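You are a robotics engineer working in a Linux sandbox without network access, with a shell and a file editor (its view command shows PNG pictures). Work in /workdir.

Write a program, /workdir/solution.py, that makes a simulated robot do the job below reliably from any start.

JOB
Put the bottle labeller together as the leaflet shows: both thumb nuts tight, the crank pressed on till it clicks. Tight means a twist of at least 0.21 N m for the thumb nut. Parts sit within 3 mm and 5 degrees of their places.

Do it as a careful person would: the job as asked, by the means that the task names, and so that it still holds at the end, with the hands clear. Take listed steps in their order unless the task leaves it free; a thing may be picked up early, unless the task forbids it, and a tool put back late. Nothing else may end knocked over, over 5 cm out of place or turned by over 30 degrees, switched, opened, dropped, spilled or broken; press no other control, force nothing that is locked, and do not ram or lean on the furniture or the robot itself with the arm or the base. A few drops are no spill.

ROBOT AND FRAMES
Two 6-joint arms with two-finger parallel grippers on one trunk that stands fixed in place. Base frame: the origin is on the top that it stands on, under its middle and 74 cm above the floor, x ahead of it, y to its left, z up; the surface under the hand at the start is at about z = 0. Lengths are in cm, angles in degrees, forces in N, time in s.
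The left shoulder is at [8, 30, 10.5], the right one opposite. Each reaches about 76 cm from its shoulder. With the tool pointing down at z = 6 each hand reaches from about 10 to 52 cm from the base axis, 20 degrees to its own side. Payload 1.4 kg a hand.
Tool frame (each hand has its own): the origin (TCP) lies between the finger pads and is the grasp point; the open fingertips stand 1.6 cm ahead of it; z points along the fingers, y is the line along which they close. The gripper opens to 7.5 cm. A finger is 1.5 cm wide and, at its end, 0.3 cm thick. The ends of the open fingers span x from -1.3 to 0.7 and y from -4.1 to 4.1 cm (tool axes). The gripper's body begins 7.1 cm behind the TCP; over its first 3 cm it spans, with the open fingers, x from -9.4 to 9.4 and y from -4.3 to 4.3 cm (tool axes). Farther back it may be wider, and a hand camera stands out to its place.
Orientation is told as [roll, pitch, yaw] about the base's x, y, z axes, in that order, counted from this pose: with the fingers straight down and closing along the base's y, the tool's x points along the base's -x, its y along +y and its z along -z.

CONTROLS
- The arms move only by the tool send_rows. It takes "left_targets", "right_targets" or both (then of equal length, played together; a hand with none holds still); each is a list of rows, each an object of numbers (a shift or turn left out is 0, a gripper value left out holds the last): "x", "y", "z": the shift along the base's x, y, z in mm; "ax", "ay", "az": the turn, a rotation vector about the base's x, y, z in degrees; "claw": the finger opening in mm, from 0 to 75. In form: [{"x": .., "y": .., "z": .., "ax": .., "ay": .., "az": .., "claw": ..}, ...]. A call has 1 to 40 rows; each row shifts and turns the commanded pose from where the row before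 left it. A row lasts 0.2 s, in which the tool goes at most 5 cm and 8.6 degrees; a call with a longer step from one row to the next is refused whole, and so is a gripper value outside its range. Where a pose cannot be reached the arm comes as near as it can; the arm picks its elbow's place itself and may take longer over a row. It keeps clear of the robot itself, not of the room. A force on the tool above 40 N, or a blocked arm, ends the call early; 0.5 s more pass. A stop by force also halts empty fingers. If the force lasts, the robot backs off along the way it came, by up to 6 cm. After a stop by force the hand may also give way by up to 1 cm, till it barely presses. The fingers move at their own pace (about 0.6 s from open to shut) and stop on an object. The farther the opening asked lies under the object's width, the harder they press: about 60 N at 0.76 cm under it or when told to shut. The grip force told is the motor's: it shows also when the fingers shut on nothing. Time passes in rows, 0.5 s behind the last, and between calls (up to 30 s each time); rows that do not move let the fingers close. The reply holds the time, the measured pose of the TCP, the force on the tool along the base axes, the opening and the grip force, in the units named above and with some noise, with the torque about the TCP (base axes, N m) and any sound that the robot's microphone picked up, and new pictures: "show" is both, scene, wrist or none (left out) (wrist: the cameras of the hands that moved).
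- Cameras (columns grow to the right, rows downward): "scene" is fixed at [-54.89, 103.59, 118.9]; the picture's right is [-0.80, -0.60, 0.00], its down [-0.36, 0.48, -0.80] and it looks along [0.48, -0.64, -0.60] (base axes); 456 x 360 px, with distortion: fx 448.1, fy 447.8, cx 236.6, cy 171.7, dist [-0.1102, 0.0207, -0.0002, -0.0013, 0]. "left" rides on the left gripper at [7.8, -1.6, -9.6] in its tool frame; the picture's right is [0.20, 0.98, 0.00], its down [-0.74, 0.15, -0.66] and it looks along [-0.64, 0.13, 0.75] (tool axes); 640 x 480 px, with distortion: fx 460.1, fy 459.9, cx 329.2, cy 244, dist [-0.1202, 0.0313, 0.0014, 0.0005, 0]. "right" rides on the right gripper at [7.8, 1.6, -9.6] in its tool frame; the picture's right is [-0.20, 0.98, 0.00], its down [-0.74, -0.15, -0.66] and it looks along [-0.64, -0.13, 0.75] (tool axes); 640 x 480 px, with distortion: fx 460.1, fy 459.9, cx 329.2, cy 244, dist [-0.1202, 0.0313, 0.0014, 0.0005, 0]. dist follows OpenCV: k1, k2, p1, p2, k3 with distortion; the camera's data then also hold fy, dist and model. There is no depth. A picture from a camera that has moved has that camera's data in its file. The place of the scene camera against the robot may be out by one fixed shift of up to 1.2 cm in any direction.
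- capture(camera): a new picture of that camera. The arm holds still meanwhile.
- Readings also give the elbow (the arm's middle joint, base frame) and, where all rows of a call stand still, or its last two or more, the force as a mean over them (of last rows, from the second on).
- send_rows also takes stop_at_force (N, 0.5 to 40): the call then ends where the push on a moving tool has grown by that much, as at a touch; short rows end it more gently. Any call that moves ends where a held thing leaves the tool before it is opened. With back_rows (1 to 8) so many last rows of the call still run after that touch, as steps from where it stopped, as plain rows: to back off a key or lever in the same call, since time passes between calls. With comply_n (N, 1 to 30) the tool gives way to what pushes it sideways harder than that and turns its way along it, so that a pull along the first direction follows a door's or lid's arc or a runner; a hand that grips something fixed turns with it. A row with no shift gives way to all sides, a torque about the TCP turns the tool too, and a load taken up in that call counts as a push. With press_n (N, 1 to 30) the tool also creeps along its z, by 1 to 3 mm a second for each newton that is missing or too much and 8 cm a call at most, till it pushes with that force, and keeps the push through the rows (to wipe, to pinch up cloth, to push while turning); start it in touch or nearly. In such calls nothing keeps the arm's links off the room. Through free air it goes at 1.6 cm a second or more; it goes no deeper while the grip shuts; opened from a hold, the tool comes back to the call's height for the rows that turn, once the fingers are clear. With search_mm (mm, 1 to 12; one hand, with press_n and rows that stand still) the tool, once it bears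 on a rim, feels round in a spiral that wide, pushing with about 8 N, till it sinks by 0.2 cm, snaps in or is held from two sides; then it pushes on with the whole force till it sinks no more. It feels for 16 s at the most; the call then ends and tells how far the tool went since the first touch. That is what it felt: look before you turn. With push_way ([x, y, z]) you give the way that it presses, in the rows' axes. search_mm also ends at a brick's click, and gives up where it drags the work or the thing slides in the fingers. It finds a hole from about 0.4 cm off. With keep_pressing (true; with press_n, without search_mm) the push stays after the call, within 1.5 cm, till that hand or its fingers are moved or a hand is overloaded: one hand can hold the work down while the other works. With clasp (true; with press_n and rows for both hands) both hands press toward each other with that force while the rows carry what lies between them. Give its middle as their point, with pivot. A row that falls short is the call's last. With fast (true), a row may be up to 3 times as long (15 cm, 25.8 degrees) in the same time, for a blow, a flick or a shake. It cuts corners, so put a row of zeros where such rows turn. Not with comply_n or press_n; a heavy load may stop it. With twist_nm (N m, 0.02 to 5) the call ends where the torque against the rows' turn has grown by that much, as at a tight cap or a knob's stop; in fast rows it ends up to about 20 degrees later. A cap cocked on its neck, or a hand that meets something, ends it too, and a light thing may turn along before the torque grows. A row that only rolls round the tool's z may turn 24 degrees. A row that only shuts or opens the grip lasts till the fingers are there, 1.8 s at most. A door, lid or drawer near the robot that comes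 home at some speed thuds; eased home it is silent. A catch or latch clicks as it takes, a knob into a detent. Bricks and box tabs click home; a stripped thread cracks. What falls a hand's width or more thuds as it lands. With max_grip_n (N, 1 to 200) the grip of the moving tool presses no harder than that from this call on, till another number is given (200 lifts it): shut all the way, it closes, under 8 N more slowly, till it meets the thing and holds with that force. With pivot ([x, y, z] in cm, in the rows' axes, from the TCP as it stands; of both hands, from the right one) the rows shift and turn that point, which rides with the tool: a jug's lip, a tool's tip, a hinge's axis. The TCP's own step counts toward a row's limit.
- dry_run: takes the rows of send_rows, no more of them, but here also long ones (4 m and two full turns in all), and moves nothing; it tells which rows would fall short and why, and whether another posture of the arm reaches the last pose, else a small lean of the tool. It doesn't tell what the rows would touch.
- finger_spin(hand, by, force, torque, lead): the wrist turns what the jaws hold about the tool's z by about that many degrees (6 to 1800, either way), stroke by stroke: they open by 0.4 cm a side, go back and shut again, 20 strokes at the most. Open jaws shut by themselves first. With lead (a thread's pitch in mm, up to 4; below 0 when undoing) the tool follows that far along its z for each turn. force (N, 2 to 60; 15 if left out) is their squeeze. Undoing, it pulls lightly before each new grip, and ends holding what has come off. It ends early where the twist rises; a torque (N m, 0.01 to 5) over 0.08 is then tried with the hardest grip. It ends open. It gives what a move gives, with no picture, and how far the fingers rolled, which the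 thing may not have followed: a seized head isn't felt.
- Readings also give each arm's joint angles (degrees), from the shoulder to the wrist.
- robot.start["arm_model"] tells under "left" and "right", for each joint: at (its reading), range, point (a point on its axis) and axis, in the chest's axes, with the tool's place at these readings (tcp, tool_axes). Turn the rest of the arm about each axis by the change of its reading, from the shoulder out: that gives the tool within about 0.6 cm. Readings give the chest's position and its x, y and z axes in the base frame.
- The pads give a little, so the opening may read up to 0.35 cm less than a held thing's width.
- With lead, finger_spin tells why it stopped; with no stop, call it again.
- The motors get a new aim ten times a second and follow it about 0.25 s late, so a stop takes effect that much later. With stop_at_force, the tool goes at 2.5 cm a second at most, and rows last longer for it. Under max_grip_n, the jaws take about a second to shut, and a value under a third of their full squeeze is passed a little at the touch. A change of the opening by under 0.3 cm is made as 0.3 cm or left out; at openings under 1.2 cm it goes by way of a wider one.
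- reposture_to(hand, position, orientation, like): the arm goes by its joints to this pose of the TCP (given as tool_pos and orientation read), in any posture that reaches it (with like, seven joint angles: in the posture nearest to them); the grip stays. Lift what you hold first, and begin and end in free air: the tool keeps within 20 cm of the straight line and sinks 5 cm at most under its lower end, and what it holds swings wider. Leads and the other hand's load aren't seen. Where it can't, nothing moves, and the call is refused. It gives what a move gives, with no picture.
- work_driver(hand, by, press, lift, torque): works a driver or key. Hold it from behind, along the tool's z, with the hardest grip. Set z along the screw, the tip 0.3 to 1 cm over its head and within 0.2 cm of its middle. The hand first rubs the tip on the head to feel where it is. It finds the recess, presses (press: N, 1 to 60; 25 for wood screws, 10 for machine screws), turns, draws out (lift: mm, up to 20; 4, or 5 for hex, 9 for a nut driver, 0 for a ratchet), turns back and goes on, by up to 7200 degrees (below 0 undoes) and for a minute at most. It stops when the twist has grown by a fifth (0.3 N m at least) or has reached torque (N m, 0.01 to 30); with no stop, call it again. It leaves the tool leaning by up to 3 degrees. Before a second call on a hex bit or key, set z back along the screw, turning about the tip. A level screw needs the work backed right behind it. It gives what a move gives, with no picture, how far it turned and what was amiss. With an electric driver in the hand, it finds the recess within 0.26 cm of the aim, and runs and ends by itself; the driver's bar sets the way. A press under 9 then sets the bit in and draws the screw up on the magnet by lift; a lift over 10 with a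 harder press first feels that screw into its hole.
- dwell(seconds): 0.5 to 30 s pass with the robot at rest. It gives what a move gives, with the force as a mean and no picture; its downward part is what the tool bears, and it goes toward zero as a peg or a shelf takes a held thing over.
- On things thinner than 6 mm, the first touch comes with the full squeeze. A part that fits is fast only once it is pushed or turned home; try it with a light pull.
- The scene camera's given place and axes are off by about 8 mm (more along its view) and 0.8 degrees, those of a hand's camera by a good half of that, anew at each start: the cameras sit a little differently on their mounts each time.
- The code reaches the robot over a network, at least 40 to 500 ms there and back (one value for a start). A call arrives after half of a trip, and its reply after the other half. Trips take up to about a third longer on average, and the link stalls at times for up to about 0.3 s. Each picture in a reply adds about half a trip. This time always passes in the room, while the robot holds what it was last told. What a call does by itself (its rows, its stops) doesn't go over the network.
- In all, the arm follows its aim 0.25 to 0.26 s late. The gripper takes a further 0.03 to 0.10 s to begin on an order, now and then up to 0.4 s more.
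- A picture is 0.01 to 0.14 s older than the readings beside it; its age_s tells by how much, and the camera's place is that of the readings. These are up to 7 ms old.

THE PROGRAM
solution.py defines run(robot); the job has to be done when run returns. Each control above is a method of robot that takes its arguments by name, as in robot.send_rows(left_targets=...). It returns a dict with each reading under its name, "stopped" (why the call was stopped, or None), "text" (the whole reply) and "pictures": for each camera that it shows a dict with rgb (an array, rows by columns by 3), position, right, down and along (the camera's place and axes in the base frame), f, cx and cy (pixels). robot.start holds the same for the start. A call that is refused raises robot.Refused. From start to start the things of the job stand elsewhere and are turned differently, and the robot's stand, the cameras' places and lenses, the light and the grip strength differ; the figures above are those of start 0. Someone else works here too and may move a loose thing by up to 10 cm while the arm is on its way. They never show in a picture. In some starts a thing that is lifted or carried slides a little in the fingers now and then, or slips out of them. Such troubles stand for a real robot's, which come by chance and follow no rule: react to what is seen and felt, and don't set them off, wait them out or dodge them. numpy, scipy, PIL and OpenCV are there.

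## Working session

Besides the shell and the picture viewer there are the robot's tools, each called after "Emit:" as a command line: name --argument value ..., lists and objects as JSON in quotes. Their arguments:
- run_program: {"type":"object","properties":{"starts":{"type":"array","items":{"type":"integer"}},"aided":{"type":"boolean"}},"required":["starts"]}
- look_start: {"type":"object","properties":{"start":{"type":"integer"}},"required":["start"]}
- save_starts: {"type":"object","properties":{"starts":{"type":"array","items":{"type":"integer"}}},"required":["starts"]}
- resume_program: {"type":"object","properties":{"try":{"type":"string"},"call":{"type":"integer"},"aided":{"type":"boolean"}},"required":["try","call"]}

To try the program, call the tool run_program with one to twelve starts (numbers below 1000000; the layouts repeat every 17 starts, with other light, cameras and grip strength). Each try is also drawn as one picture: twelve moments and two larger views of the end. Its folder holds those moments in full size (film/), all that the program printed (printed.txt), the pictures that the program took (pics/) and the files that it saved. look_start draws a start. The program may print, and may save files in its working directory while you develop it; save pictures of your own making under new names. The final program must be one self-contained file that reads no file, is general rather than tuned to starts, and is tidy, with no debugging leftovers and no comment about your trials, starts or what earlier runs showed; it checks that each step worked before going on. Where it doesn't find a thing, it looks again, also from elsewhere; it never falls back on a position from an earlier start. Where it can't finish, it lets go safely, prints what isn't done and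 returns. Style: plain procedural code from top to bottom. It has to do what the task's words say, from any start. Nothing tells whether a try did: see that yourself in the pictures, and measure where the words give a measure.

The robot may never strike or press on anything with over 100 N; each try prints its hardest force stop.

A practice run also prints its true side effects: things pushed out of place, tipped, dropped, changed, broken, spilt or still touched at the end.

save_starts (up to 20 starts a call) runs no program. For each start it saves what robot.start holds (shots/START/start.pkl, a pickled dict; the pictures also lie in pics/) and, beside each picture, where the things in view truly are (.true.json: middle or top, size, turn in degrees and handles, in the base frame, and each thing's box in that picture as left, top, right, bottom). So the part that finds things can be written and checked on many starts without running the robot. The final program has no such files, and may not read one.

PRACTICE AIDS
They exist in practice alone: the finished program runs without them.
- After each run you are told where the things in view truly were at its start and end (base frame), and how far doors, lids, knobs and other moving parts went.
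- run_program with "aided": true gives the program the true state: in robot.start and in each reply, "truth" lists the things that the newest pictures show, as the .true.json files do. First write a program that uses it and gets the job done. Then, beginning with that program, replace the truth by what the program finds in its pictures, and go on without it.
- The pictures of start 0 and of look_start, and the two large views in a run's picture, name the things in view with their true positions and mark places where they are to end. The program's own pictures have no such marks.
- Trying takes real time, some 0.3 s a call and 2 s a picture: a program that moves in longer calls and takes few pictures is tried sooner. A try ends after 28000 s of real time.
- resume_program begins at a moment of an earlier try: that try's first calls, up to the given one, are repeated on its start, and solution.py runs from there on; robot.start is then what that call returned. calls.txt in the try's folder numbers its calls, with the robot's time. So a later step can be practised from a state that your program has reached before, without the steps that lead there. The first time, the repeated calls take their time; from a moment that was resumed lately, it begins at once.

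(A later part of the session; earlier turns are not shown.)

```bash
cd /workdir; cat src/60_finding.py
```

```text
# ---------------------------------------------------------------- finding things

def open_view(view):
    """The part of the picture that the hand leaves free."""
    if 'open' not in view:
        mask, camera = view['inside'].astype(np.uint8), dict(view, T=ARM[view['hand']]['mount'])
        for piece in [(np.array(p) + (0, view['width'] / 2, 0)) * (1, s, 1) for p in FINGER_PIECES for s in (-1, 1)]:
            cv2.fillConvexPoly(mask, cv2.convexHull(project(camera, piece).astype(np.int32)), 0)
        mask[HEIGHT - 70:] = 0
        view['open'] = cv2.erode(mask, np.ones((9, 9), np.uint8))
    return view['open']


def edge_maps(view, tolerance):
    """For each of eight directions, how clear an edge of that direction lies within the tolerance."""
    key = ('edges', tolerance)
    if key not in view:
        image = cv2.GaussianBlur(shades(view), (0, 0), 1.0)
        gx, gy = (cv2.Sobel(image, cv2.CV_32F, *order) / 8 for order in ((1, 0), (0, 1)))
        a, b = (gx * gx - gy * gy).sum(2), 2 * (gx * gy).sum(2)
        power = np.hypot(a, b) + 1e-9
        clear = power / (power + 0.015 ** 2) * open_view(view)
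        disc = cv2.getStructuringElement(cv2.MORPH_ELLIPSE, (2 * tolerance + 1,) * 2)
        maps = []
        for angle in np.arange(8) * np.pi / 4:
            along = np.maximum((a * np.cos(angle) + b * np.sin(angle)) / power, 0) ** 2
            maps.append(halved(cv2.dilate(cv2.blur((255 * clear * along).astype(np.uint8), (3, 3)), disc)))
        view[key] = np.array(maps)
    return view[key]


def rate_places(name, R, places, views, tolerance):
    """How well the views show a thing's edges, if it is turned by R and has its middle at each of the places."""
    total, count, middle = np.zeros(len(places)), np.zeros(len(places)), places.mean(0)
    for view in views:
        P, tangents = own_edges(view, name, frame(R, middle - R @ middle_of(shape_of(name))))
        few = np.linspace(0, len(P) - 1, min(len(P), 9 * tolerance + 10)).astype(int)
        n = normals(view, P[few], tangents[few])[1]
        direction = np.rint(np.arctan2(n[:, 1], n[:, 0]) * 8 / np.pi).astype(int) % 8
        u, free = project(view, P[few] + (places - middle)[:, None]) / 2, halved(open_view(view))
        at = np.ravel_multi_index((u[..., 1].astype(int), u[..., 0].astype(int)), free.shape, 'clip')
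        fair = colour_map(view, name) & view.get('unknown', 1)
        found = edge_maps(view, tolerance).take(at + direction * free.size) * fair.take(at)
        total += found.mean(1) / 255
        count += free.take(at).mean(1)
    return total / (count + 0.3)


def balance_white(views):
    """Takes the brightest quarter of one camera's pictures for white."""
    samples = [shades(view)[open_view(view) > 0][::20].copy() for view in views]
    bright = np.vstack([s[s[:, 0] > np.percentile(s[:, 0], 75)] for s in samples])
    ARM[views[0]['hand']]['white'] = np.median(bright, 0)


def colour_map(view, name, within=7):
    """Marks the pixels that lie near a patch of the thing's colour."""
    colour = shape_of(name).get('colour')
    if (colour, within) not in view:
        near = np.ones((HEIGHT, WIDTH), np.uint8)
        if colour:
            image = shades(view) - ARM[view['hand']]['white']
            tint, (tolerance, darkest, lightest) = np.array(colour[:2]), colour[2:]
            share = np.clip(image[..., 1:] @ tint / (tint @ tint), 0.55, 1.25)
            near = (norm(image[..., 1:] - share[..., None] * tint, axis=2) < tolerance) & \
                   (image[..., 0] > darkest) & (image[..., 0] < lightest)
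            near = cv2.erode(near.astype(np.uint8), np.ones((3, 3), np.uint8))
        view[colour, within] = halved(cv2.dilate(near, np.ones((2 * within + 1,) * 2, np.uint8)))
    return view[colour, within]


def mark_known(views, name):
    """Marks, in each view, the pixels where no other known thing accounts for an edge."""
    for view in views:
        mask = np.ones((HEIGHT, WIDTH), np.uint8)
        for other, T in THINGS.items():
            for u in outline(view, other, T)[1] if other != name else ():
                cv2.circle(mask, (int(u[0]), int(u[1])), 4, 0, -1)
        if 'leaflet' in THINGS:
            sheet = apply(THINGS['leaflet'], np.insert(grid(0, 32.4, -21, 21, 1.2), 2, 0, axis=1))
            ahead = sheet[(sheet - view['T'][:3, 3]) @ view['T'][:3, 2] > 3]
            if len(ahead):
                cv2.fillConvexPoly(mask, cv2.convexHull(project(view, ahead).astype(np.int32)), 0)
        view['unknown'] = halved(mask)


def grid(x0, x1, y0, y1, step=0.5):
    return np.mgrid[x0:x1 + 0.01:step, y0:y1 + 0.01:step].reshape(2, -1).T


def best_poses(name, options, tolerance, count):
    """The best rated poses, apart from one another, among options of a turn, places for the middle and views."""
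    rated = []
    for R, places, views in options:
        rates = rate_places(name, R, places, views, tolerance)
        for _ in range(2):
            i = rates.argmax()
            rated.append((rates[i], R, places[i]))
            rates[norm(places - places[i], axis=1) < 2] = 0
    chosen = []
    for _, R, place in sorted(rated, key=lambda entry: -entry[0]):
        if len(chosen) < count and sum(norm(place - other) < 2 for _, other in chosen) < 3:
            chosen.append((R, place))
    return [frame(R, place - R @ middle_of(shape_of(name))) for R, place in chosen]


def ground(xy):
    """The height of the table, a board or the deck's plate at these places."""
    height = np.zeros(xy.shape[:-1])
    for name in LANDMARKS:
        if name in THINGS:
            plate, T = SHAPES[name]['box'][0], THINGS[name]
            on = (np.abs((xy - T[:2, 3]) @ T[:2, :2]) < (plate[1], plate[3])).all(-1)
            height[on] = plate[5]
    return height


def upright(up):
    """The least turn that makes this direction point upward."""
    up = unit(np.array(up, float))
    axis = np.cross(up, UP)
    return turn(np.arccos(np.clip(up[2], -1, 1)) * (unit(axis) if norm(axis) > 1e-6 else np.array([1.0, 0, 0])))


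def resting_options(name, ups, xy, views):
    """Each way in which a part may lie, with the places of its middle when it rests at each of xy."""
    shape, options = shape_of(name), []
    rim, blocks = corners(shape) - middle_of(shape), np.unique(xy // 10, axis=0, return_inverse=True)[1].ravel()
    blocks = [(blocks == i, views_of(np.r_[xy[blocks == i].mean(0), 2], views, 5, 3)) for i in set(blocks)]
    for up in ups:
        sweep = np.ptp(rim, axis=0).max() / 2 * (np.hypot(up[0], up[1]) if is_round(shape) else 1)
        for yaw in np.linspace(0, 2 * np.pi, max(1, int(9 * sweep)), endpoint=False):
            R = about(2, yaw) @ upright(up)
            points = rim @ R.T
            points = points[np.argsort(points[:, 2])[:len(points) // 2]]
            places = np.c_[xy, (ground(xy[:, None] + 0.9 * points[:, :2]) - points[:, 2]).max(1)]
            options += [(R, places[among], near) for among, near in blocks]
    return options


def is_round(shape):
    return 'box' not in shape


def agreement(name, T, views):
    """The share of a part's outline that lies beside its colour; less if other things account for much of it."""
    outlines = [(view, outline(view, name, T)[1]) for view in views]
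    coloured = np.concatenate([pixel(colour_map(view, name), u) for view, u in outlines])
    new = np.concatenate([pixel(view['unknown'], u) for view, u in outlines])
    return coloured.mean() * min(1, new.mean() / 0.55) if len(new) else 0.0


def views_of(point, views, count=5, size=1):
    """Those of the views that show the surroundings of a point best."""
    around = point + size * np.vstack([np.eye(3), -np.eye(3)])
    merits = [pixel(open_view(view), project(view, around)).mean() / norm(point - view['T'][:3, 3])
              * ((point - view['T'][:3, 3]) @ view['T'][:3, 2] > 5) for view in views]
    return [views[i] for i in np.argsort(merits)[::-1][:count] if merits[i] > 0.008]


def refine(name, T, views, spread=(1, 1, 0.5, 0.3, 0.3, 0.3), slack=2.5):
    """Fits a part to the views that show it. Returns its pose and how well it fits."""
    views = views_of(apply(T, middle_of(shape_of(name))), views)
    T, share, count, _ = fit(name, T, views, (12, 8, 5, 3, 2, 2), spread, slack)
    return T, share * agreement(name, T, views) * count / (count + 15) * min(1, 0.45 * len(views)) if count else 0.0


def refine_about(name, T, views):
    """Fits a part from the pose T and, as long as it fits poorly, from poses round about."""
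    best = refine(name, T, views)
    for _ in range(60):
        if best[1] < CLEAR:
            base = best[0] if best[1] > FOUND else T
            start = nudged(base, RANDOM.normal(0, [0.5, 0.5, 0.15, 0.1, 0.1, 0.2]) * RANDOM.uniform(0.2, 1.4),
                           apply(base, middle_of(shape_of(name))))
            best = max(best, refine(name, start, views), key=lambda found: found[1])
    return best


def likely_places(name, views, xy):
    """Those of the places that are free and that have edges and the part's colour near them in most views."""
    places = np.c_[xy, ground(xy) + 1.2]
    likely, shown = np.zeros(len(xy)), np.zeros(len(xy))
    for view in views:
        if 'busy' not in view:
            view['busy'] = cv2.dilate((edge_maps(view, 5).max(0) > 130).astype(np.uint8), np.ones((23, 23), np.uint8))
        u = project(view, places)
        free = pixel(open_view(view), u) * ((places - view['T'][:3, 3]) @ view['T'][:3, 2] > 5)
        likely += free * pixel(colour_map(view, name, 30) & view['busy'], u)
        shown += free
    return xy[(likely > 0.55 * shown) & (gap_to_things(places, skip=[name, 'holders', *LANDMARKS]) > 0.3)]


def search(name, views, xy):
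    """The pose of a part over the places xy that fits the views best, and how well it fits."""
    mark_known(views, name)
    xy, ups, best = likely_places(name, views, xy), shape_of(name)['ups'], (None, 0.0)
    for stage in range(3):
        if stage == 0:
            starts = [THINGS['right board'] @ HELD_ON_BOARD[name]] if name in HELD_ON_BOARD else []
            starts += [shift(z=z) @ seat(name) for z in (0, 0.7)] if name in STATE['last seen'] else []
        else:
            starts = best_poses(name, resting_options(name, ups[:2] if stage == 1 else ups[2:], xy, views), 5, 9)
        for T, score in [refine(name, T, views) for T in starts]:
            if score > best[1] and gap_to_things(apply(T, middle_of(shape_of(name))), [name, 'holders', 'deck']) > 0.1:
                best = T, score
        if best[1] > CLEAR:
            break
    return refine_about(name, best[0], views) if best[1] > 0.25 else best


# ---------------------------------------------------------------- calibration

LANDMARKS = {'deck': (26, 44, -30, -4), 'right board': (24, 44, -56, -36), 'left board': (22, 44, 2, 26)}


def sight(name, view, starts, reaches):
    """Fits a landmark in one view. A good fit is kept as a sighting, for the calibration."""
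    fits = [fit(name, T, [view], reaches, [2, 2, 2, 0.06, 0.06, 0.06], slack=0.01) for T in starts]
    T, share, count, information = max(fits, key=lambda found: found[1] * found[2] / (found[2] + 40))
    if share < 0.5 or count < 70:
        return None
    pivot = apply(T, middle_of(shape_of(name)))
    spread = inv(information + 1e-3 * np.eye(6))
    eye = view['T'][:3, 3]
    lever = np.eye(6)
    lever[:3, 3:] = np.cross(np.eye(3), pivot - eye).T
    spread = 4 * spread + lever @ np.diag(np.repeat([0.06, 0.003], 3) ** 2) @ lever.T
    STATE['sightings'] = [s for s in STATE['sightings'] if s['view'] is not view or s['name'] != name]
    STATE['sightings'].append(dict(name=name, view=view, seen=inv(view['T']) @ T, weight=np.linalg.cholesky(inv(spread)).T))
    return T


def calibrate(views):
    """Finds the offsets of the arms, and the places of the landmarks on the table, that fit all sightings."""
    names = sorted({s['name'] for s in STATE['sightings']})
    spread = np.tile(np.repeat([0.03, 0.03, 0.5, 0.02, 0.08, 0.005], 3), 2)

    def misfit(x):
        ARM['left']['fix'], ARM['right']['fix'] = x[:18], x[18:36]
        for name, (px, py, yaw) in zip(names, x[36:].reshape(-1, 3)):
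            THINGS[name] = frame(about(2, yaw), (px, py, 0))
        misses = [x[:36] / spread]
        for hand in ARM:
            own = [s for s in STATE['sightings'] if s['view']['hand'] == hand]
            q = np.array([s['view']['q'] for s in own] + [PARKED[hand]])
            tools = true_pose(hand, q)
            misses.append((tools - forward(hand, q)[0])[:, :3, 3].mean(0) / 0.3)
            for s, camera in zip(own, tools @ ARM[hand]['mount']):
                miss = s['weight'] @ change(THINGS[s['name']], camera @ s['seen'], centre(s['name']))
                misses.append(miss / (1 + miss @ miss / 25) ** 0.35)
        return np.concatenate(misses)

    places = [(*THINGS[name][:2, 3], yaw_of(THINGS[name])) for name in names]
    first = np.r_[ARM['left']['fix'], ARM['right']['fix'], np.ravel(places)]
    misfit(least_squares(misfit, first, x_scale=np.r_[spread, [1, 1, 0.03] * len(names)], max_nfev=8).x)
    for view in views:
        place_view(view)


def find_landmark(name, views):
    """Looks for a landmark in the views of one hand, till three of them agree on it."""
    x0, x1, y0, y1 = LANDMARKS[name]
    expected = centre(name) if name in THINGS else np.array([(x0 + x1) / 2, (y0 + y1) / 2, 0])
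    points = np.c_[grid(-12, 12, -12, 12, 3), np.zeros(81)] + expected * (1, 1, 0)
    found = []
    for view in sorted(views, key=lambda v: -pixel(open_view(v), project(v, points)).mean())[:6]:
        height = middle_of(shape_of(name))[2]
        places = np.array([(x, y, height + z) for x, y in grid(x0, x1, y0, y1, 0.8) for z in (-1.2, 0, 1.2)])
        options = [(about(2, yaw), places, [view]) for yaw in np.radians(np.arange(-28, 29, 4))]
        T = sight(name, view, best_poses(name, options, 7, 5), (20, 14, 9, 6, 4, 3, 2))
        if T is not None:
            found.append(T)
            if sum(norm(T[:3, 3] - other[:3, 3]) < 4 for other in found) >= 3:
                break
    if found:
        typical = min(found, key=lambda T: sum(norm(T[:3, 3] - other[:3, 3]) for other in found))
        THINGS.setdefault(name, typical)
    return bool(found)
```

```bash
cd /workdir; cat src/70_looking.py src/80_planning.py
```

```text
# ---------------------------------------------------------------- looking around

SIDES = {'left': (13, 54, -9, 33), 'right': (13, 54, -64, -9)}


def viewpoints(hand, points, distances, tries=4000):
    """Free postures in which the hand's camera looks down at one of the points."""
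    R = about(2, RANDOM.uniform(-np.pi, np.pi, tries)) @ about(0, RANDOM.uniform(-0.9, 0.9, tries)) \
        @ about(1, RANDOM.uniform(-0.6, 1.0, tries)) @ DOWN
    seen = apply(ARM[hand]['mount'], unit(np.array([0, -0.2, 1])) * RANDOM.uniform(*distances, (tries, 1)))
    T = frame(R, RANDOM.choice(points, tries) - (R @ seen[..., None])[..., 0])
    q, margin = solve(hand, T)
    across = T[:, 1, 3] > 10 if hand == 'right' else T[:, 1, 3] < -18
    high = T[:, 2, 3] > 0.3 * distances[0]
    q = q[(margin > 4) & ((T @ ARM[hand]['mount'])[:, 2, 2] < -0.55) & high & ~across][:500]
    return q[clearance(hand, q, 7.5) > 1.8] if len(q) else q


def inspect(hand, points, count, distances, name=None):
    """Takes pictures of the points, or of the named thing that they belong to, from several sides."""
    make_room(hand)
    q = viewpoints(hand, points, distances)[:120 if name else None]
    if not len(q):
        raise Trouble('the %s hand finds no place to look from' % hand)
    cameras = [dict(ARM[hand]['view'], T=T) for T in true_pose(hand, q) @ ARM[hand]['mount']]
    rays = np.array([camera['T'][:3, 3] - points for camera in cameras])
    worth = np.array([pixel(open_view(ARM[hand]['view']), project(camera, points)) for camera in cameras])
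    worth = worth * np.minimum(distances[0] / norm(rays, axis=2), 1) * (unit(rays)[..., 2] > 0.45)
    if name:
        worth *= [~behind_things(camera, points, name) for camera in cameras]
    rays, chosen, here = unit(rays), [], ARM[hand]['aim']
    for _ in range(count):
        i = np.argmax(worth.mean(1) * (1 - 0.08 * np.abs(q - here).max(1)))
        worth *= np.where(worth[i] > 0, np.clip(0.7 * norm(rays - rays[i], axis=2), 0.05, 0.6), 1)
        chosen.append(q[i])
    views = []
    while chosen:
        travel(hand, chosen.pop(np.abs(np.array(chosen) - ARM[hand]['aim']).max(1).argmin()), 7.5)
        views.append(look(hand))
    return views


def scan(hand, xy, count):
    return inspect(hand, np.c_[xy, np.full(len(xy), 2.0)], count, (26, 35))


def set_up_camera(hand, views):
    starts = ARM[hand]['told'] @ frame(t=0.8 * (np.array(list(np.ndindex(5, 5, 5))) - 2))
    fits = [fit_mount(views[i % len(views)], start) for i, start in enumerate(starts)]
    best = max(fits, key=lambda found: found[1])[0]
    ARM[hand]['mount'] = max((fit_mount(view, best) for view in views), key=lambda found: found[1])[0]
    for view in views + [ARM[hand]['view']]:
        view.pop('open', None)
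        place_view(view)
    balance_white(views)


def find_leaflet(views):
    lean, places = about(1, -np.radians(54.5)), grid(54, 67, -24, 8, 0.8)
    near = views_of(np.array([54, -8, 5.0]), views, 6, 14)
    options = [(about(2, yaw) @ lean, np.c_[places, np.full(len(places), 13.1)], near)
               for yaw in np.radians(np.arange(-16, 17, 2))]
    starts = best_poses('leaflet', options, 7, 4)
    for _ in range(2):
        fits = [fit('leaflet', T, views, (14, 9, 6, 4, 3), [1, 1, 0.1, 0.005, 0.02, 0.05], 3) for T in starts]
        T, share, count, _ = max(fits, key=lambda found: found[1])
        starts = [T @ shift(y=y) for y in np.arange(-6, 7, 1.2)]
    if share > 0.55 and count > 200:
        THINGS['leaflet'] = shift(-0.6) @ T


def side_of(name):
    """The hand on whose side a part is, or belongs as long as it has not been found."""
    if name in THINGS:
        return 'left' if centre(name)[1] > -4 else 'right'
    return 'left' if 'reel' in name or 'nut' in name else 'right'


def survey():
    """Calibrates both arms and finds the deck, the boards, the leaflet and the parts."""
    views = {}
    for hand in ARM:
        travel(hand, PARKED[hand], 7.5)
        ARM[hand]['view'] = look(hand)
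    for hand, count in (('right', 14), ('left', 11)):
        x0, x1, y0, y1 = SIDES[hand]
        views[hand] = scan(hand, grid(x0, x1, y0 - 8 * (hand == 'left'), y1 + 8 * (hand == 'right'), 2), count)
        set_up_camera(hand, views[hand])
    for name, hand in (('deck', 'right'), ('right board', 'right'), ('left board', 'left'), ('deck', 'left')):
        if not find_landmark(name, views[hand]):
            views[hand] += scan(hand, grid(*LANDMARKS[name], 2), 6)
            if not find_landmark(name, views[hand][-6:]):
                raise Trouble('the %s was not found' % name)
        calibrate(views['left'] + views['right'])
    for reaches in ((14, 9, 6, 4, 3, 2), (5, 3, 2, 2)):
        for view in views['left'] + views['right']:
            for name in LANDMARKS:
                sight(name, view, [THINGS[name]], reaches)
        calibrate(views['left'] + views['right'])
    STATE['sightings'].clear()
    THINGS['holders'] = THINGS['right board']
    find_leaflet(views['left'] + views['right'])
    STATE['unseen height'] = 0
    for name in sorted(SEATS, key=lambda part: ('guide' in part, 'crank' in part)):
        hand = side_of(name)
        T, score = search(name, views[hand], grid(*SIDES[hand]))
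        if score > shape_of(name).get('least', FOUND):
            THINGS[name] = T
        if score < SURE:
            STATE['doubtful'].append(name)
        note('found', name, score=score, at=centre(name) if name in THINGS else None)
    STATE['wall'] = min([-58.5] + [apply(T, corners(shape_of(name)))[:, 1].min() for name, T in THINGS.items()
                                   if centre(name)[0] > 30]) - 1.5


def levelled(name, T):
    """The pose set exactly flat, if the part nearly is so and the ground under it is level."""
    shape = shape_of(name)
    under = ground(apply(T, corners(shape))[:, :2])
    up = min((np.array(way) for way in ((0, 0, 1), (0, 0, -1))), key=lambda way: norm(T[:3, :3] @ way - UP))
    if np.ptp(under) > 0 or norm(T[:3, :3] @ up - UP) > 0.12 * 3 / np.ptp(corners(shape), axis=0).max() + 0.05:
        return T
    return nudged(T, np.r_[0, 0, 0, turn_of(upright(T[:3, :3] @ up))], apply(T, middle_of(shape)))


def turned_to_bore(name, T, views):
    """The spool's pose, turned about its axis so that its square bore fits the views."""
    turns, clear = frame(about(2, np.radians(np.arange(-45, 45, 3)))), np.zeros(30)
    for view in views if name == 'winding spool' else ():
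        own = fit(name, T, [view], (4, 2), [0.1] * 3 + [0.002] * 3, 0.01)[0]
        for i, pose in enumerate(own @ turns):
            P, u, n = outline(view, name, pose)
            inner = norm(apply(inv(pose), P)[:, :2], axis=1) < 1
            if inner.any():
                off, weight = match(view, u[inner], n[inner], 4)
                clear[i] += weight @ np.exp(-0.5 * (off / 1.2) ** 2)
    note('bore', name, clear=clear) if clear.any() else None
    return T @ turns[(clear + np.roll(clear, 1) + np.roll(clear, -1)).argmax()] if clear.any() else T


def move_landmark(name, T):
    """Puts a landmark at T, together with what it carries."""
    plate, before = SHAPES[name]['box'][0], THINGS[name]
    for other in THINGS:
        x, y, _ = apply(inv(before), centre(other))
        if other == name or other not in LANDMARKS and abs(x) < plate[1] and abs(y) < plate[3]:
            THINGS[other] = T @ inv(before) @ THINGS[other]


def follow(name, views):
    """Updates the place of a landmark. Returns False if the views show that it is no longer there."""
    T, share, count, _ = fit(name, THINGS[name], views, (14, 9, 6, 4, 3, 2), [0.3, 0.3, 0.1, 1e-4, 1e-4, 0.015])
    note('follow', name, share=share, count=count, moved=change(THINGS[name], T, centre(name))) if count > 150 else None
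    if count > 150 and share > 0.4 and (name == 'deck' or norm(T[:3, 3] - THINGS[name][:3, 3]) > 0.5):
        move_landmark(name, T)
    return count < 150 or share > 0.4


def find_again(name):
    """Looks for a landmark that has been moved."""
    x, y, z = centre(name)
    views = scan('left' if y > 0 else 'right', grid(x - 16, x + 16, y - 18, y + 18, 3), 7)
    xy, views = grid(x - 12, x + 12, y - 12, y + 12, 0.7), views_of(centre(name), views, 5, 10)
    options = [(about(2, yaw) @ THINGS[name][:3, :3], np.c_[xy, np.full(len(xy), z)], views)
               for yaw in np.radians(np.arange(-45, 46, 3))]
    fits = [fit(name, T, views, (14, 9, 6, 4, 3, 2), [1, 1, 0.05, 1e-4, 1e-4, 0.05])
            for T in [THINGS[name]] + best_poses(name, options, 7, 5)]
    T, share, _, _ = max(fits, key=lambda found: found[1])
    note('again', name, share=share, moved=change(THINGS[name], T, centre(name)))
    if share < 0.35:
        raise Trouble('the %s was not found again' % name)
    move_landmark(name, T)


def look_for(name, hand):
    """Searches round where a part was last seen, and then all over the table."""
    areas = [(side, grid(*SIDES[side]), 10) for side in sorted(SIDES, key=lambda side: side != hand)]
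    if name in STATE['last seen']:
        x, y, _ = STATE['last seen'][name]
        areas.insert(0, (hand, grid(max(x - 13, 8), min(x + 13, 58), max(y - 13, -68), min(y + 13, 38)), 7))
    T, score = None, 0.0
    for side, xy, count in areas:
        if score < SURE:
            T, score = max((T, score), search(name, scan(side, xy[::13], count), xy), key=lambda found: found[1])
            note('search', name, score=score, at=None if T is None else T[:3, 3])
    if score < shape_of(name).get('least', FOUND):
        raise Trouble('the %s was not found' % name)
    THINGS[name] = T


def deck_in(view):
    """The deck's pose as it shows in one view, which tells little about depth; the share and number of edges found."""
    return fit('deck', THINGS['deck'], [view], (14, 9, 6, 4, 3, 2), [0.3, 0.3, 0.04, 0.004, 0.004, 0.004], 0.01,
               view['T'][:3, :3])[:3]


def aligned(view):
    """The view with its camera put right by the deck, if enough of that shows."""
    T, share, count = deck_in(view)
    mend = THINGS['deck'] @ inv(T) if share > 0.35 and count > 80 else np.eye(4)
    return dict(view, T=mend @ view['T'], tool=mend @ view['tool'])


def refine_on_pin(name, T, views):
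    """Fits a part, which is near the pose T, as one that can only slide along its pin and move within its play."""
    R, middle = (inv(seat(name)) @ T)[:3, :3], middle_of(shape_of(name)) * UP
    R, views = upright(R[:, 2] * np.sign(R[2, 2])) @ R, [aligned(view) for view in views]
    starts = [seat(name) @ play @ frame(R, middle - R @ middle + height * UP)
              for height in (0, 0.4, 0.8, max(1.2, off_seat(name, T)[1])) for play in PLAY.get(name, [np.eye(4)])]
    return max((refine(name, start, views, (0.03, 0.03, 0.1, 0.005, 0.005, 0.1), 1.5) for start in starts),
               key=lambda found: found[1])


def locate(name, hand):
    """Looks closely at a part, and searches for it if it is not where it was."""
    for _ in range(3):
        if name not in THINGS:
            look_for(name, hand)
            hand = side_of(name)
        views = inspect(hand, apply(THINGS[name], corners(shape_of(name))), 3, (16, 24), name)
        moved = [landmark for landmark in LANDMARKS if not follow(landmark, views)]
        for landmark in moved:
            find_again(landmark)
        mark_known(views, name)
        T, score = refine_about(name, THINGS[name], views)
        T = levelled(name, T)
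        if off_seat(name, THINGS[name])[0] < 1.5:
            pinned, pinned_score = refine_on_pin(name, THINGS[name], views)
            note('pinned', name, free=score, score=pinned_score, off=np.array(off_seat(name, T)))
            if pinned_score > 0.75 * score:
                T, score = pinned, pinned_score
        note('locate', name, score=score, moved=change(THINGS[name], T, centre(name)), view=views[0], items=[(name, T)])
        if score > SEEN:
            THINGS[name] = turned_to_bore(name, T, views)
            return
        if not moved:
            STATE['last seen'][name] = centre(name)
            del THINGS[name]
    raise Trouble('the %s could not be seen clearly' % name)


# ---------------------------------------------------------------- grasps
# A grip is a frame of the tool in the part's frame: the fingers close across a point of the part,
# leaning about their closing line. A part's symmetries give further grasps with the same grip.

PADS = (((0, 0, 0.8), 0), ((0.2, 0, 1.2), 1.2))
TIPS = (((0.45, 0, 1.38), 2.5), ((-0.25, 0, 1.25), 2.5))
BRIM = (((0.1, 0, 1.8), 2.5),)


def grips(point, width, tilts, yaws=(0,), rolls=(0,), pads=PADS, cost=0.0):
    found = []
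    for pad, extra in pads:
        for roll, yaw, tilt in np.radians([(roll, yaw, tilt) for roll in rolls for yaw in yaws for tilt in tilts]):
            pose = frame(about(0, roll) @ about(2, yaw) @ about(1, tilt) @ DOWN, point) @ shift(*-np.array(pad))
            found.append(dict(pose=pose, width=width, open=min(7.5, width + (1.2 if extra else 1.8)),
                              cost=cost + extra + 1.2 * abs(tilt)))
    return found


def symmetries(count, height=None):
    """Turns about a part's axis, also with the part upside down if a height is given."""
    turns = frame(about(2, np.arange(count) * 2 * np.pi / count))
    return turns if height is None else np.vstack([turns, turns @ frame(about(1, np.pi), (0, 0, height))])


def roller(width):
    """Grips for a roller: near its end, and, to fetch it out of a corner, in its middle or by both ends."""
    return grips((0, 0, 4.0), width, STEEP) + grips((0, 0, 2.5), width, (90, -75, 75), pads=PADS + TIPS[:1], cost=1.0) \
        + grips((0, 0, 2.5), 5.0, (0,), rolls=(90,), pads=PADS + TIPS[:1], cost=2.0)


def settling(*pairs):
    """Ways to set a part down: how far it leans when it is let go, and when it has settled."""
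    return [leaning(*pair) for pair in pairs]


SLIGHT, STEEP = (0, -12, 12, -24, 24, -36, 36), (0, -15, 15, -30, 30, -42, 42, -52, 52, -62, 62, -75, 75, -90, 90)
OVER = (180, -160, 160, -145, 145, -138, 138)
FLAT, ROLLING = settling((0, 0)), settling((0, 0), (90, 90))
HANDLING = {
    'reel plate': dict(grips=grips((0, 0, 1.55), 3.7, SLIGHT), same=symmetries(24), force=40, rests=FLAT),
    'label reel': dict(grips=grips((0, 0, 3.4), 5.8, STEEP) + grips((0, 2.3, 2.25), 4.5, (0,), rolls=(-90,), cost=3.0),
                       same=symmetries(24, 4.5), force=20, rests=ROLLING),
    'reel cover': dict(grips=grips((0, 0, 1.95), 2.58, SLIGHT), same=symmetries(24), force=40, rests=FLAT),
    'thumb nut': dict(grips=grips((0, 0, 1.05), 2.96, (-6,) + STEEP) + grips((0, 0, 0.96), 2.96, OVER, pads=TIPS)
                      + grips((0, 0.7, 0.7), 1.4, (0,), rolls=(-90,), cost=2.0), same=symmetries(24), force=40,
                      rests=settling((0, 0), (22, 0), (90, 90), (97, 90), (180, 180))),
    'guide roller': dict(grips=roller(2.2), same=symmetries(24, 5), force=50, rests=ROLLING),
    'press roller': dict(grips=roller(3.2), same=symmetries(24, 5), force=50, rests=ROLLING),
    'bridge bar': dict(grips=grips((0, 0, 0.5), 2.6, SLIGHT, (90,))
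                       + [grip for y in (1.5, 3, 4.5) for grip in grips((0, y, 0.5), 2.6, (0, -20, 20), (90,), cost=5 + y)]
                       + [grip for y in (0, -3, 3) for grip in grips((0.7, y, 0.4), 0.8, (90, 70, 110), rolls=(90,), cost=3.0)],
                       same=symmetries(2, 0.8), force=60, twist=0.03, rests=settling((0, 0), (63, 0))),
    'peel plate': dict(grips=grips((0, 0, 4.6), 0.5, SLIGHT) + grips((0, 0, 4.6), 4.0, STEEP, (90,), cost=1.0)
                       + grips((0, 0.1, 4.6), 4.0, STEEP, (90, -90), pads=TIPS)
                       + grips((0, 0.1, 2.8), 4.0, STEEP[-4:], (90, -90), pads=TIPS, cost=1.0)
                       + [grip for x in (0, 1.2) for grip in grips((x, 0.1, 2.8), 5.6, (0, -15, 15), rolls=(-90,), pads=TIPS, cost=3.0)],
                       same=symmetries(2, 5.6), force=50, twist=0.04, hop=0.11, rests=[[(0, 1, 0)] * 2] + FLAT),
    'winding spool': dict(grips=grips((0, 0, 5.25), 5.2, STEEP[:11], range(0, 90, 15))
                          + grips((0, 0, 2.7), 3.5, (90,), range(0, 90, 15), cost=2.0),
                          same=symmetries(4, 5.4), force=60, twist=0.2, rests=ROLLING),
    'crank': dict(grips=grips((0, 0, 1.3), 2.4, SLIGHT, (0, 180)) + grips((4, 0, 3.3), 1.52, STEEP, (90, -90))
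                  + grips((0, 0, 0.95), 1.9, STEEP[:9], (0, 180), (90, -90), PADS + BRIM),
                  same=symmetries(1), force=60, rests=[[up] * 2 for up in SHAPES['crank']['ups'][:3]]),
}
RELAY_COST = 5.0


def handling(name):
    return HANDLING[name.rstrip(' 12')]


def way_out(tool):
    """The steepest way that lies in the plane of the fingers."""
    closing = tool[..., :3, 1]
    return unit(UP - closing * closing[..., 2:])


def canonical(name, T):
    """The same pose, with a round part turned about its axis so that its y axis lies level."""
    if len(handling(name)['same']) < 24 or T[2, 2] ** 2 > 0.9999:
        return T
    return T @ frame(about(2, np.arctan2(T[2, 1], T[2, 0])))


def view_cost(name, eyes):
    """How badly the place where a part enters shows from these eyes: too flat, too steep or behind something."""
    mouth = apply(seat(name), entry_of(name) * UP)
    rays = unit(eyes - mouth)
    slope = np.degrees(np.arcsin(rays[:, 2]))
    gaps = gap_to_things(mouth + np.arange(2, 9)[:, None, None] * rays, [name]).min(0)
    return np.maximum(35 - slope, 0) / 12 + np.maximum(slope - 62, 0) / 12 + np.clip(1.2 - gaps, 0, 1.5)


def rate_grasps(name, T, seated=False, least=0.03):
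    """For each hand and grip, the cost of the best grasp of a part that lies at T, and the tool's pose for it.

    The hand keeps the least gap to all things; under zero it may brush them, at a price.
    """
    how, known, rated = handling(name), THINGS.get(name), []
    heights = (0, 1.5, entry_of(name) + HOVER if seated else 3.5)
    swivels = seated and name == 'crank'
    THINGS[name], same = T, symmetries(24) if swivels else how['same']
    tools = canonical(name, T) @ same @ np.array([grip['pose'] for grip in how['grips']])[:, None]
    sizes = [(grip['open'], grip['width']) for grip in how['grips']]
    for hand in ARM:
        poses = frame(t=np.array(heights)[:, None, None, None] * way_out(tools)) @ tools
        q, margin = solve(hand, poses)
        across = tools[..., 1, 3] > 8 if hand == 'right' else tools[..., 1, 3] < -16
        fair = (margin.min(0) > 3) & (tools[..., 2, 2] < -0.3) & (np.abs(tools[..., 2, 1]) < 0.55) & ~across
        costs = np.where(fair, 6 / np.maximum(margin.min(0), 3) + 2 * np.abs(tools[..., 2, 1]), np.inf)
        costs += 0.5 * swivels * np.abs(yaw_of(same))
        if seated:
            costs[fair] += view_cost(name, (poses[-1] @ ARM[hand]['mount'])[fair][:, :3, 3])
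        for shunned in STATE['shunned']:
            alike = (tools[..., :3, :3] * shunned[:3, :3]).sum((-1, -2)) > 2.85
            costs += 2.0 * (alike & (norm((tools - shunned)[..., :2, 3], axis=-1) < 4))
        for level in q:
            for size in set(sizes):
                among = np.isfinite(costs) & np.array([other == size for other in sizes])[:, None]
                if among.any():
                    gaps = np.minimum(clearance(hand, level[among], size[0], [name] * swivels),
                                      clearance(hand, level[among], size[1], [name]))
                    price = 0.4 / (np.clip(gaps, 0, 0.8) + 0.1) - 0.44 + 60 * np.maximum(0.03 - gaps, 0)
                    costs[among] += np.where(gaps > least, price, np.inf)
        rated += [dict(hand=hand, grip=grip, cost=row.min(), tool=choices[row.argmin()])
                  for grip, row, choices in zip(how['grips'], costs, tools)]
    THINGS[name] = known
    if known is None:
        del THINGS[name]
    return rated


def costs_of(grasps):
    return np.array([grasp['cost'] for grasp in grasps])


def free_spots(name, count=2):
    """Level, free places on the table between the arms, where a part can be set down."""
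    xy, shape = grid(14, 30, -30, 6, 1), shape_of(name)
    reach = norm(corners(shape)[:, :2] - middle_of(shape)[:2], axis=1).max() + 0.8
    level = np.ptp(ground(xy[:, None] + reach * circle(0, 0, 1, 0, 0.4)[:, :2]), axis=1) == 0
    room = gap_to_things(np.c_[xy, np.full(len(xy), 6.0)], skip=[name]) + np.minimum(
        gap_to_things(np.c_[xy, np.full(len(xy), 2.0)], skip=[name], table=False) - reach, 4)
    merit, spots = np.where(level, room - 0.25 * norm(xy - (20, -8), axis=1), -99), []
    for _ in range(count):
        best = xy[merit.argmax()]
        merit[norm(xy - best, axis=1) < 7] = -99
        spots.append(np.r_[best, ground(best[None])])
    return spots


def resting_at(name, R, spot):
    rim = corners(shape_of(name)) @ R.T
    return frame(R, spot - np.r_[(R @ middle_of(shape_of(name)))[:2], rim[:, 2].min()])


def nut_stroke(name):
    """The right tool's poses on a seated nut along the longest turn that the arm can make, and where to come in."""
    grip = handling(name)['grips'][0]
    tools = seat(name) @ frame(about(2, -np.radians(np.arange(0, 720, 6)))) @ grip['pose']
    q, margin = solve('right', frame(t=np.outer((0, 1.2, 4), UP))[:, None] @ tools)
    gaps = clearance('right', q[0], grip['open'], [name, 'deck', 'reel cover', 'bridge bar'])
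    run = max(np.split(np.arange(120), np.flatnonzero((margin[:2].min(0) < 3.5) | (gaps < 0.3))), key=len)[1:]
    if len(run) < 12:
        raise Trouble('the right hand has no room to turn the %s' % name)
    return tools[run], np.argmax(np.minimum(margin[2, run[:-8]], 9) - 0.02 * np.arange(len(run) - 8))


def relays(name, rests):
    """For each way to set the part down on the table, the grasps that leave it and those that take it again."""
    found = []
    for spot in free_spots(name):
        for ups in rests:
            turns = 1 if is_round(shape_of(name)) and abs(ups[0][2]) == 1 else 12
            for R in about(2, np.arange(turns) * np.pi / 6):
                rated = [rate_grasps(name, resting_at(name, R @ upright(up), spot)) for up in dict.fromkeys(ups)]
                found.append((rated[0], rated[-1]))
    return found


def plan(name):
    """The next move of a part: the grasp where it lies, the grasp where it goes, and whether that is its seat."""
    rim = apply(THINGS[name], corners(shape_of(name)))
    sunk = np.clip(np.min(ground(rim[:, :2])) - rim[:, 2].min(), 0, 0.5)
    here = rate_grasps(name, shift(z=sunk) @ THINGS[name], least=-0.15)
    there = rate_grasps(name, seat(name), seated=True)
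    if 'nut' in name:
        stroke, way_in = nut_stroke(name)
        for grasp in there:
            square = grasp['grip'] is handling(name)['grips'][0] and grasp['hand'] == 'right'
            grasp.update(cost=0 if square else np.inf, tool=stroke[way_in])
    own = np.array([grasp['grip']['cost'] for grasp in here])
    to_go, targets, stops, rests = own + costs_of(there), np.array(there), [], handling(name)['rests']
    for enough, ways in ((RELAY_COST + 2, rests[:1]), (2 * RELAY_COST + 4, rests[1:])):
        if (costs_of(here) + to_go).min() > enough:
            stops += relays(name, ways)
            for leave, take in stops * 4:
                by_stop = own + costs_of(leave) + RELAY_COST + (costs_of(take) + to_go).min()
                targets, to_go = np.where(by_stop < to_go, leave, targets), np.minimum(by_stop, to_go)
    best = np.argmin(costs_of(here) + to_go)
    if not np.isfinite(here[best]['cost'] + to_go[best]):
        raise Trouble('no grasp was found for the %s' % name)
    return dict(here[best], tool=shift(z=-sunk) @ here[best]['tool']), targets[best], targets[best] is there[best]
```

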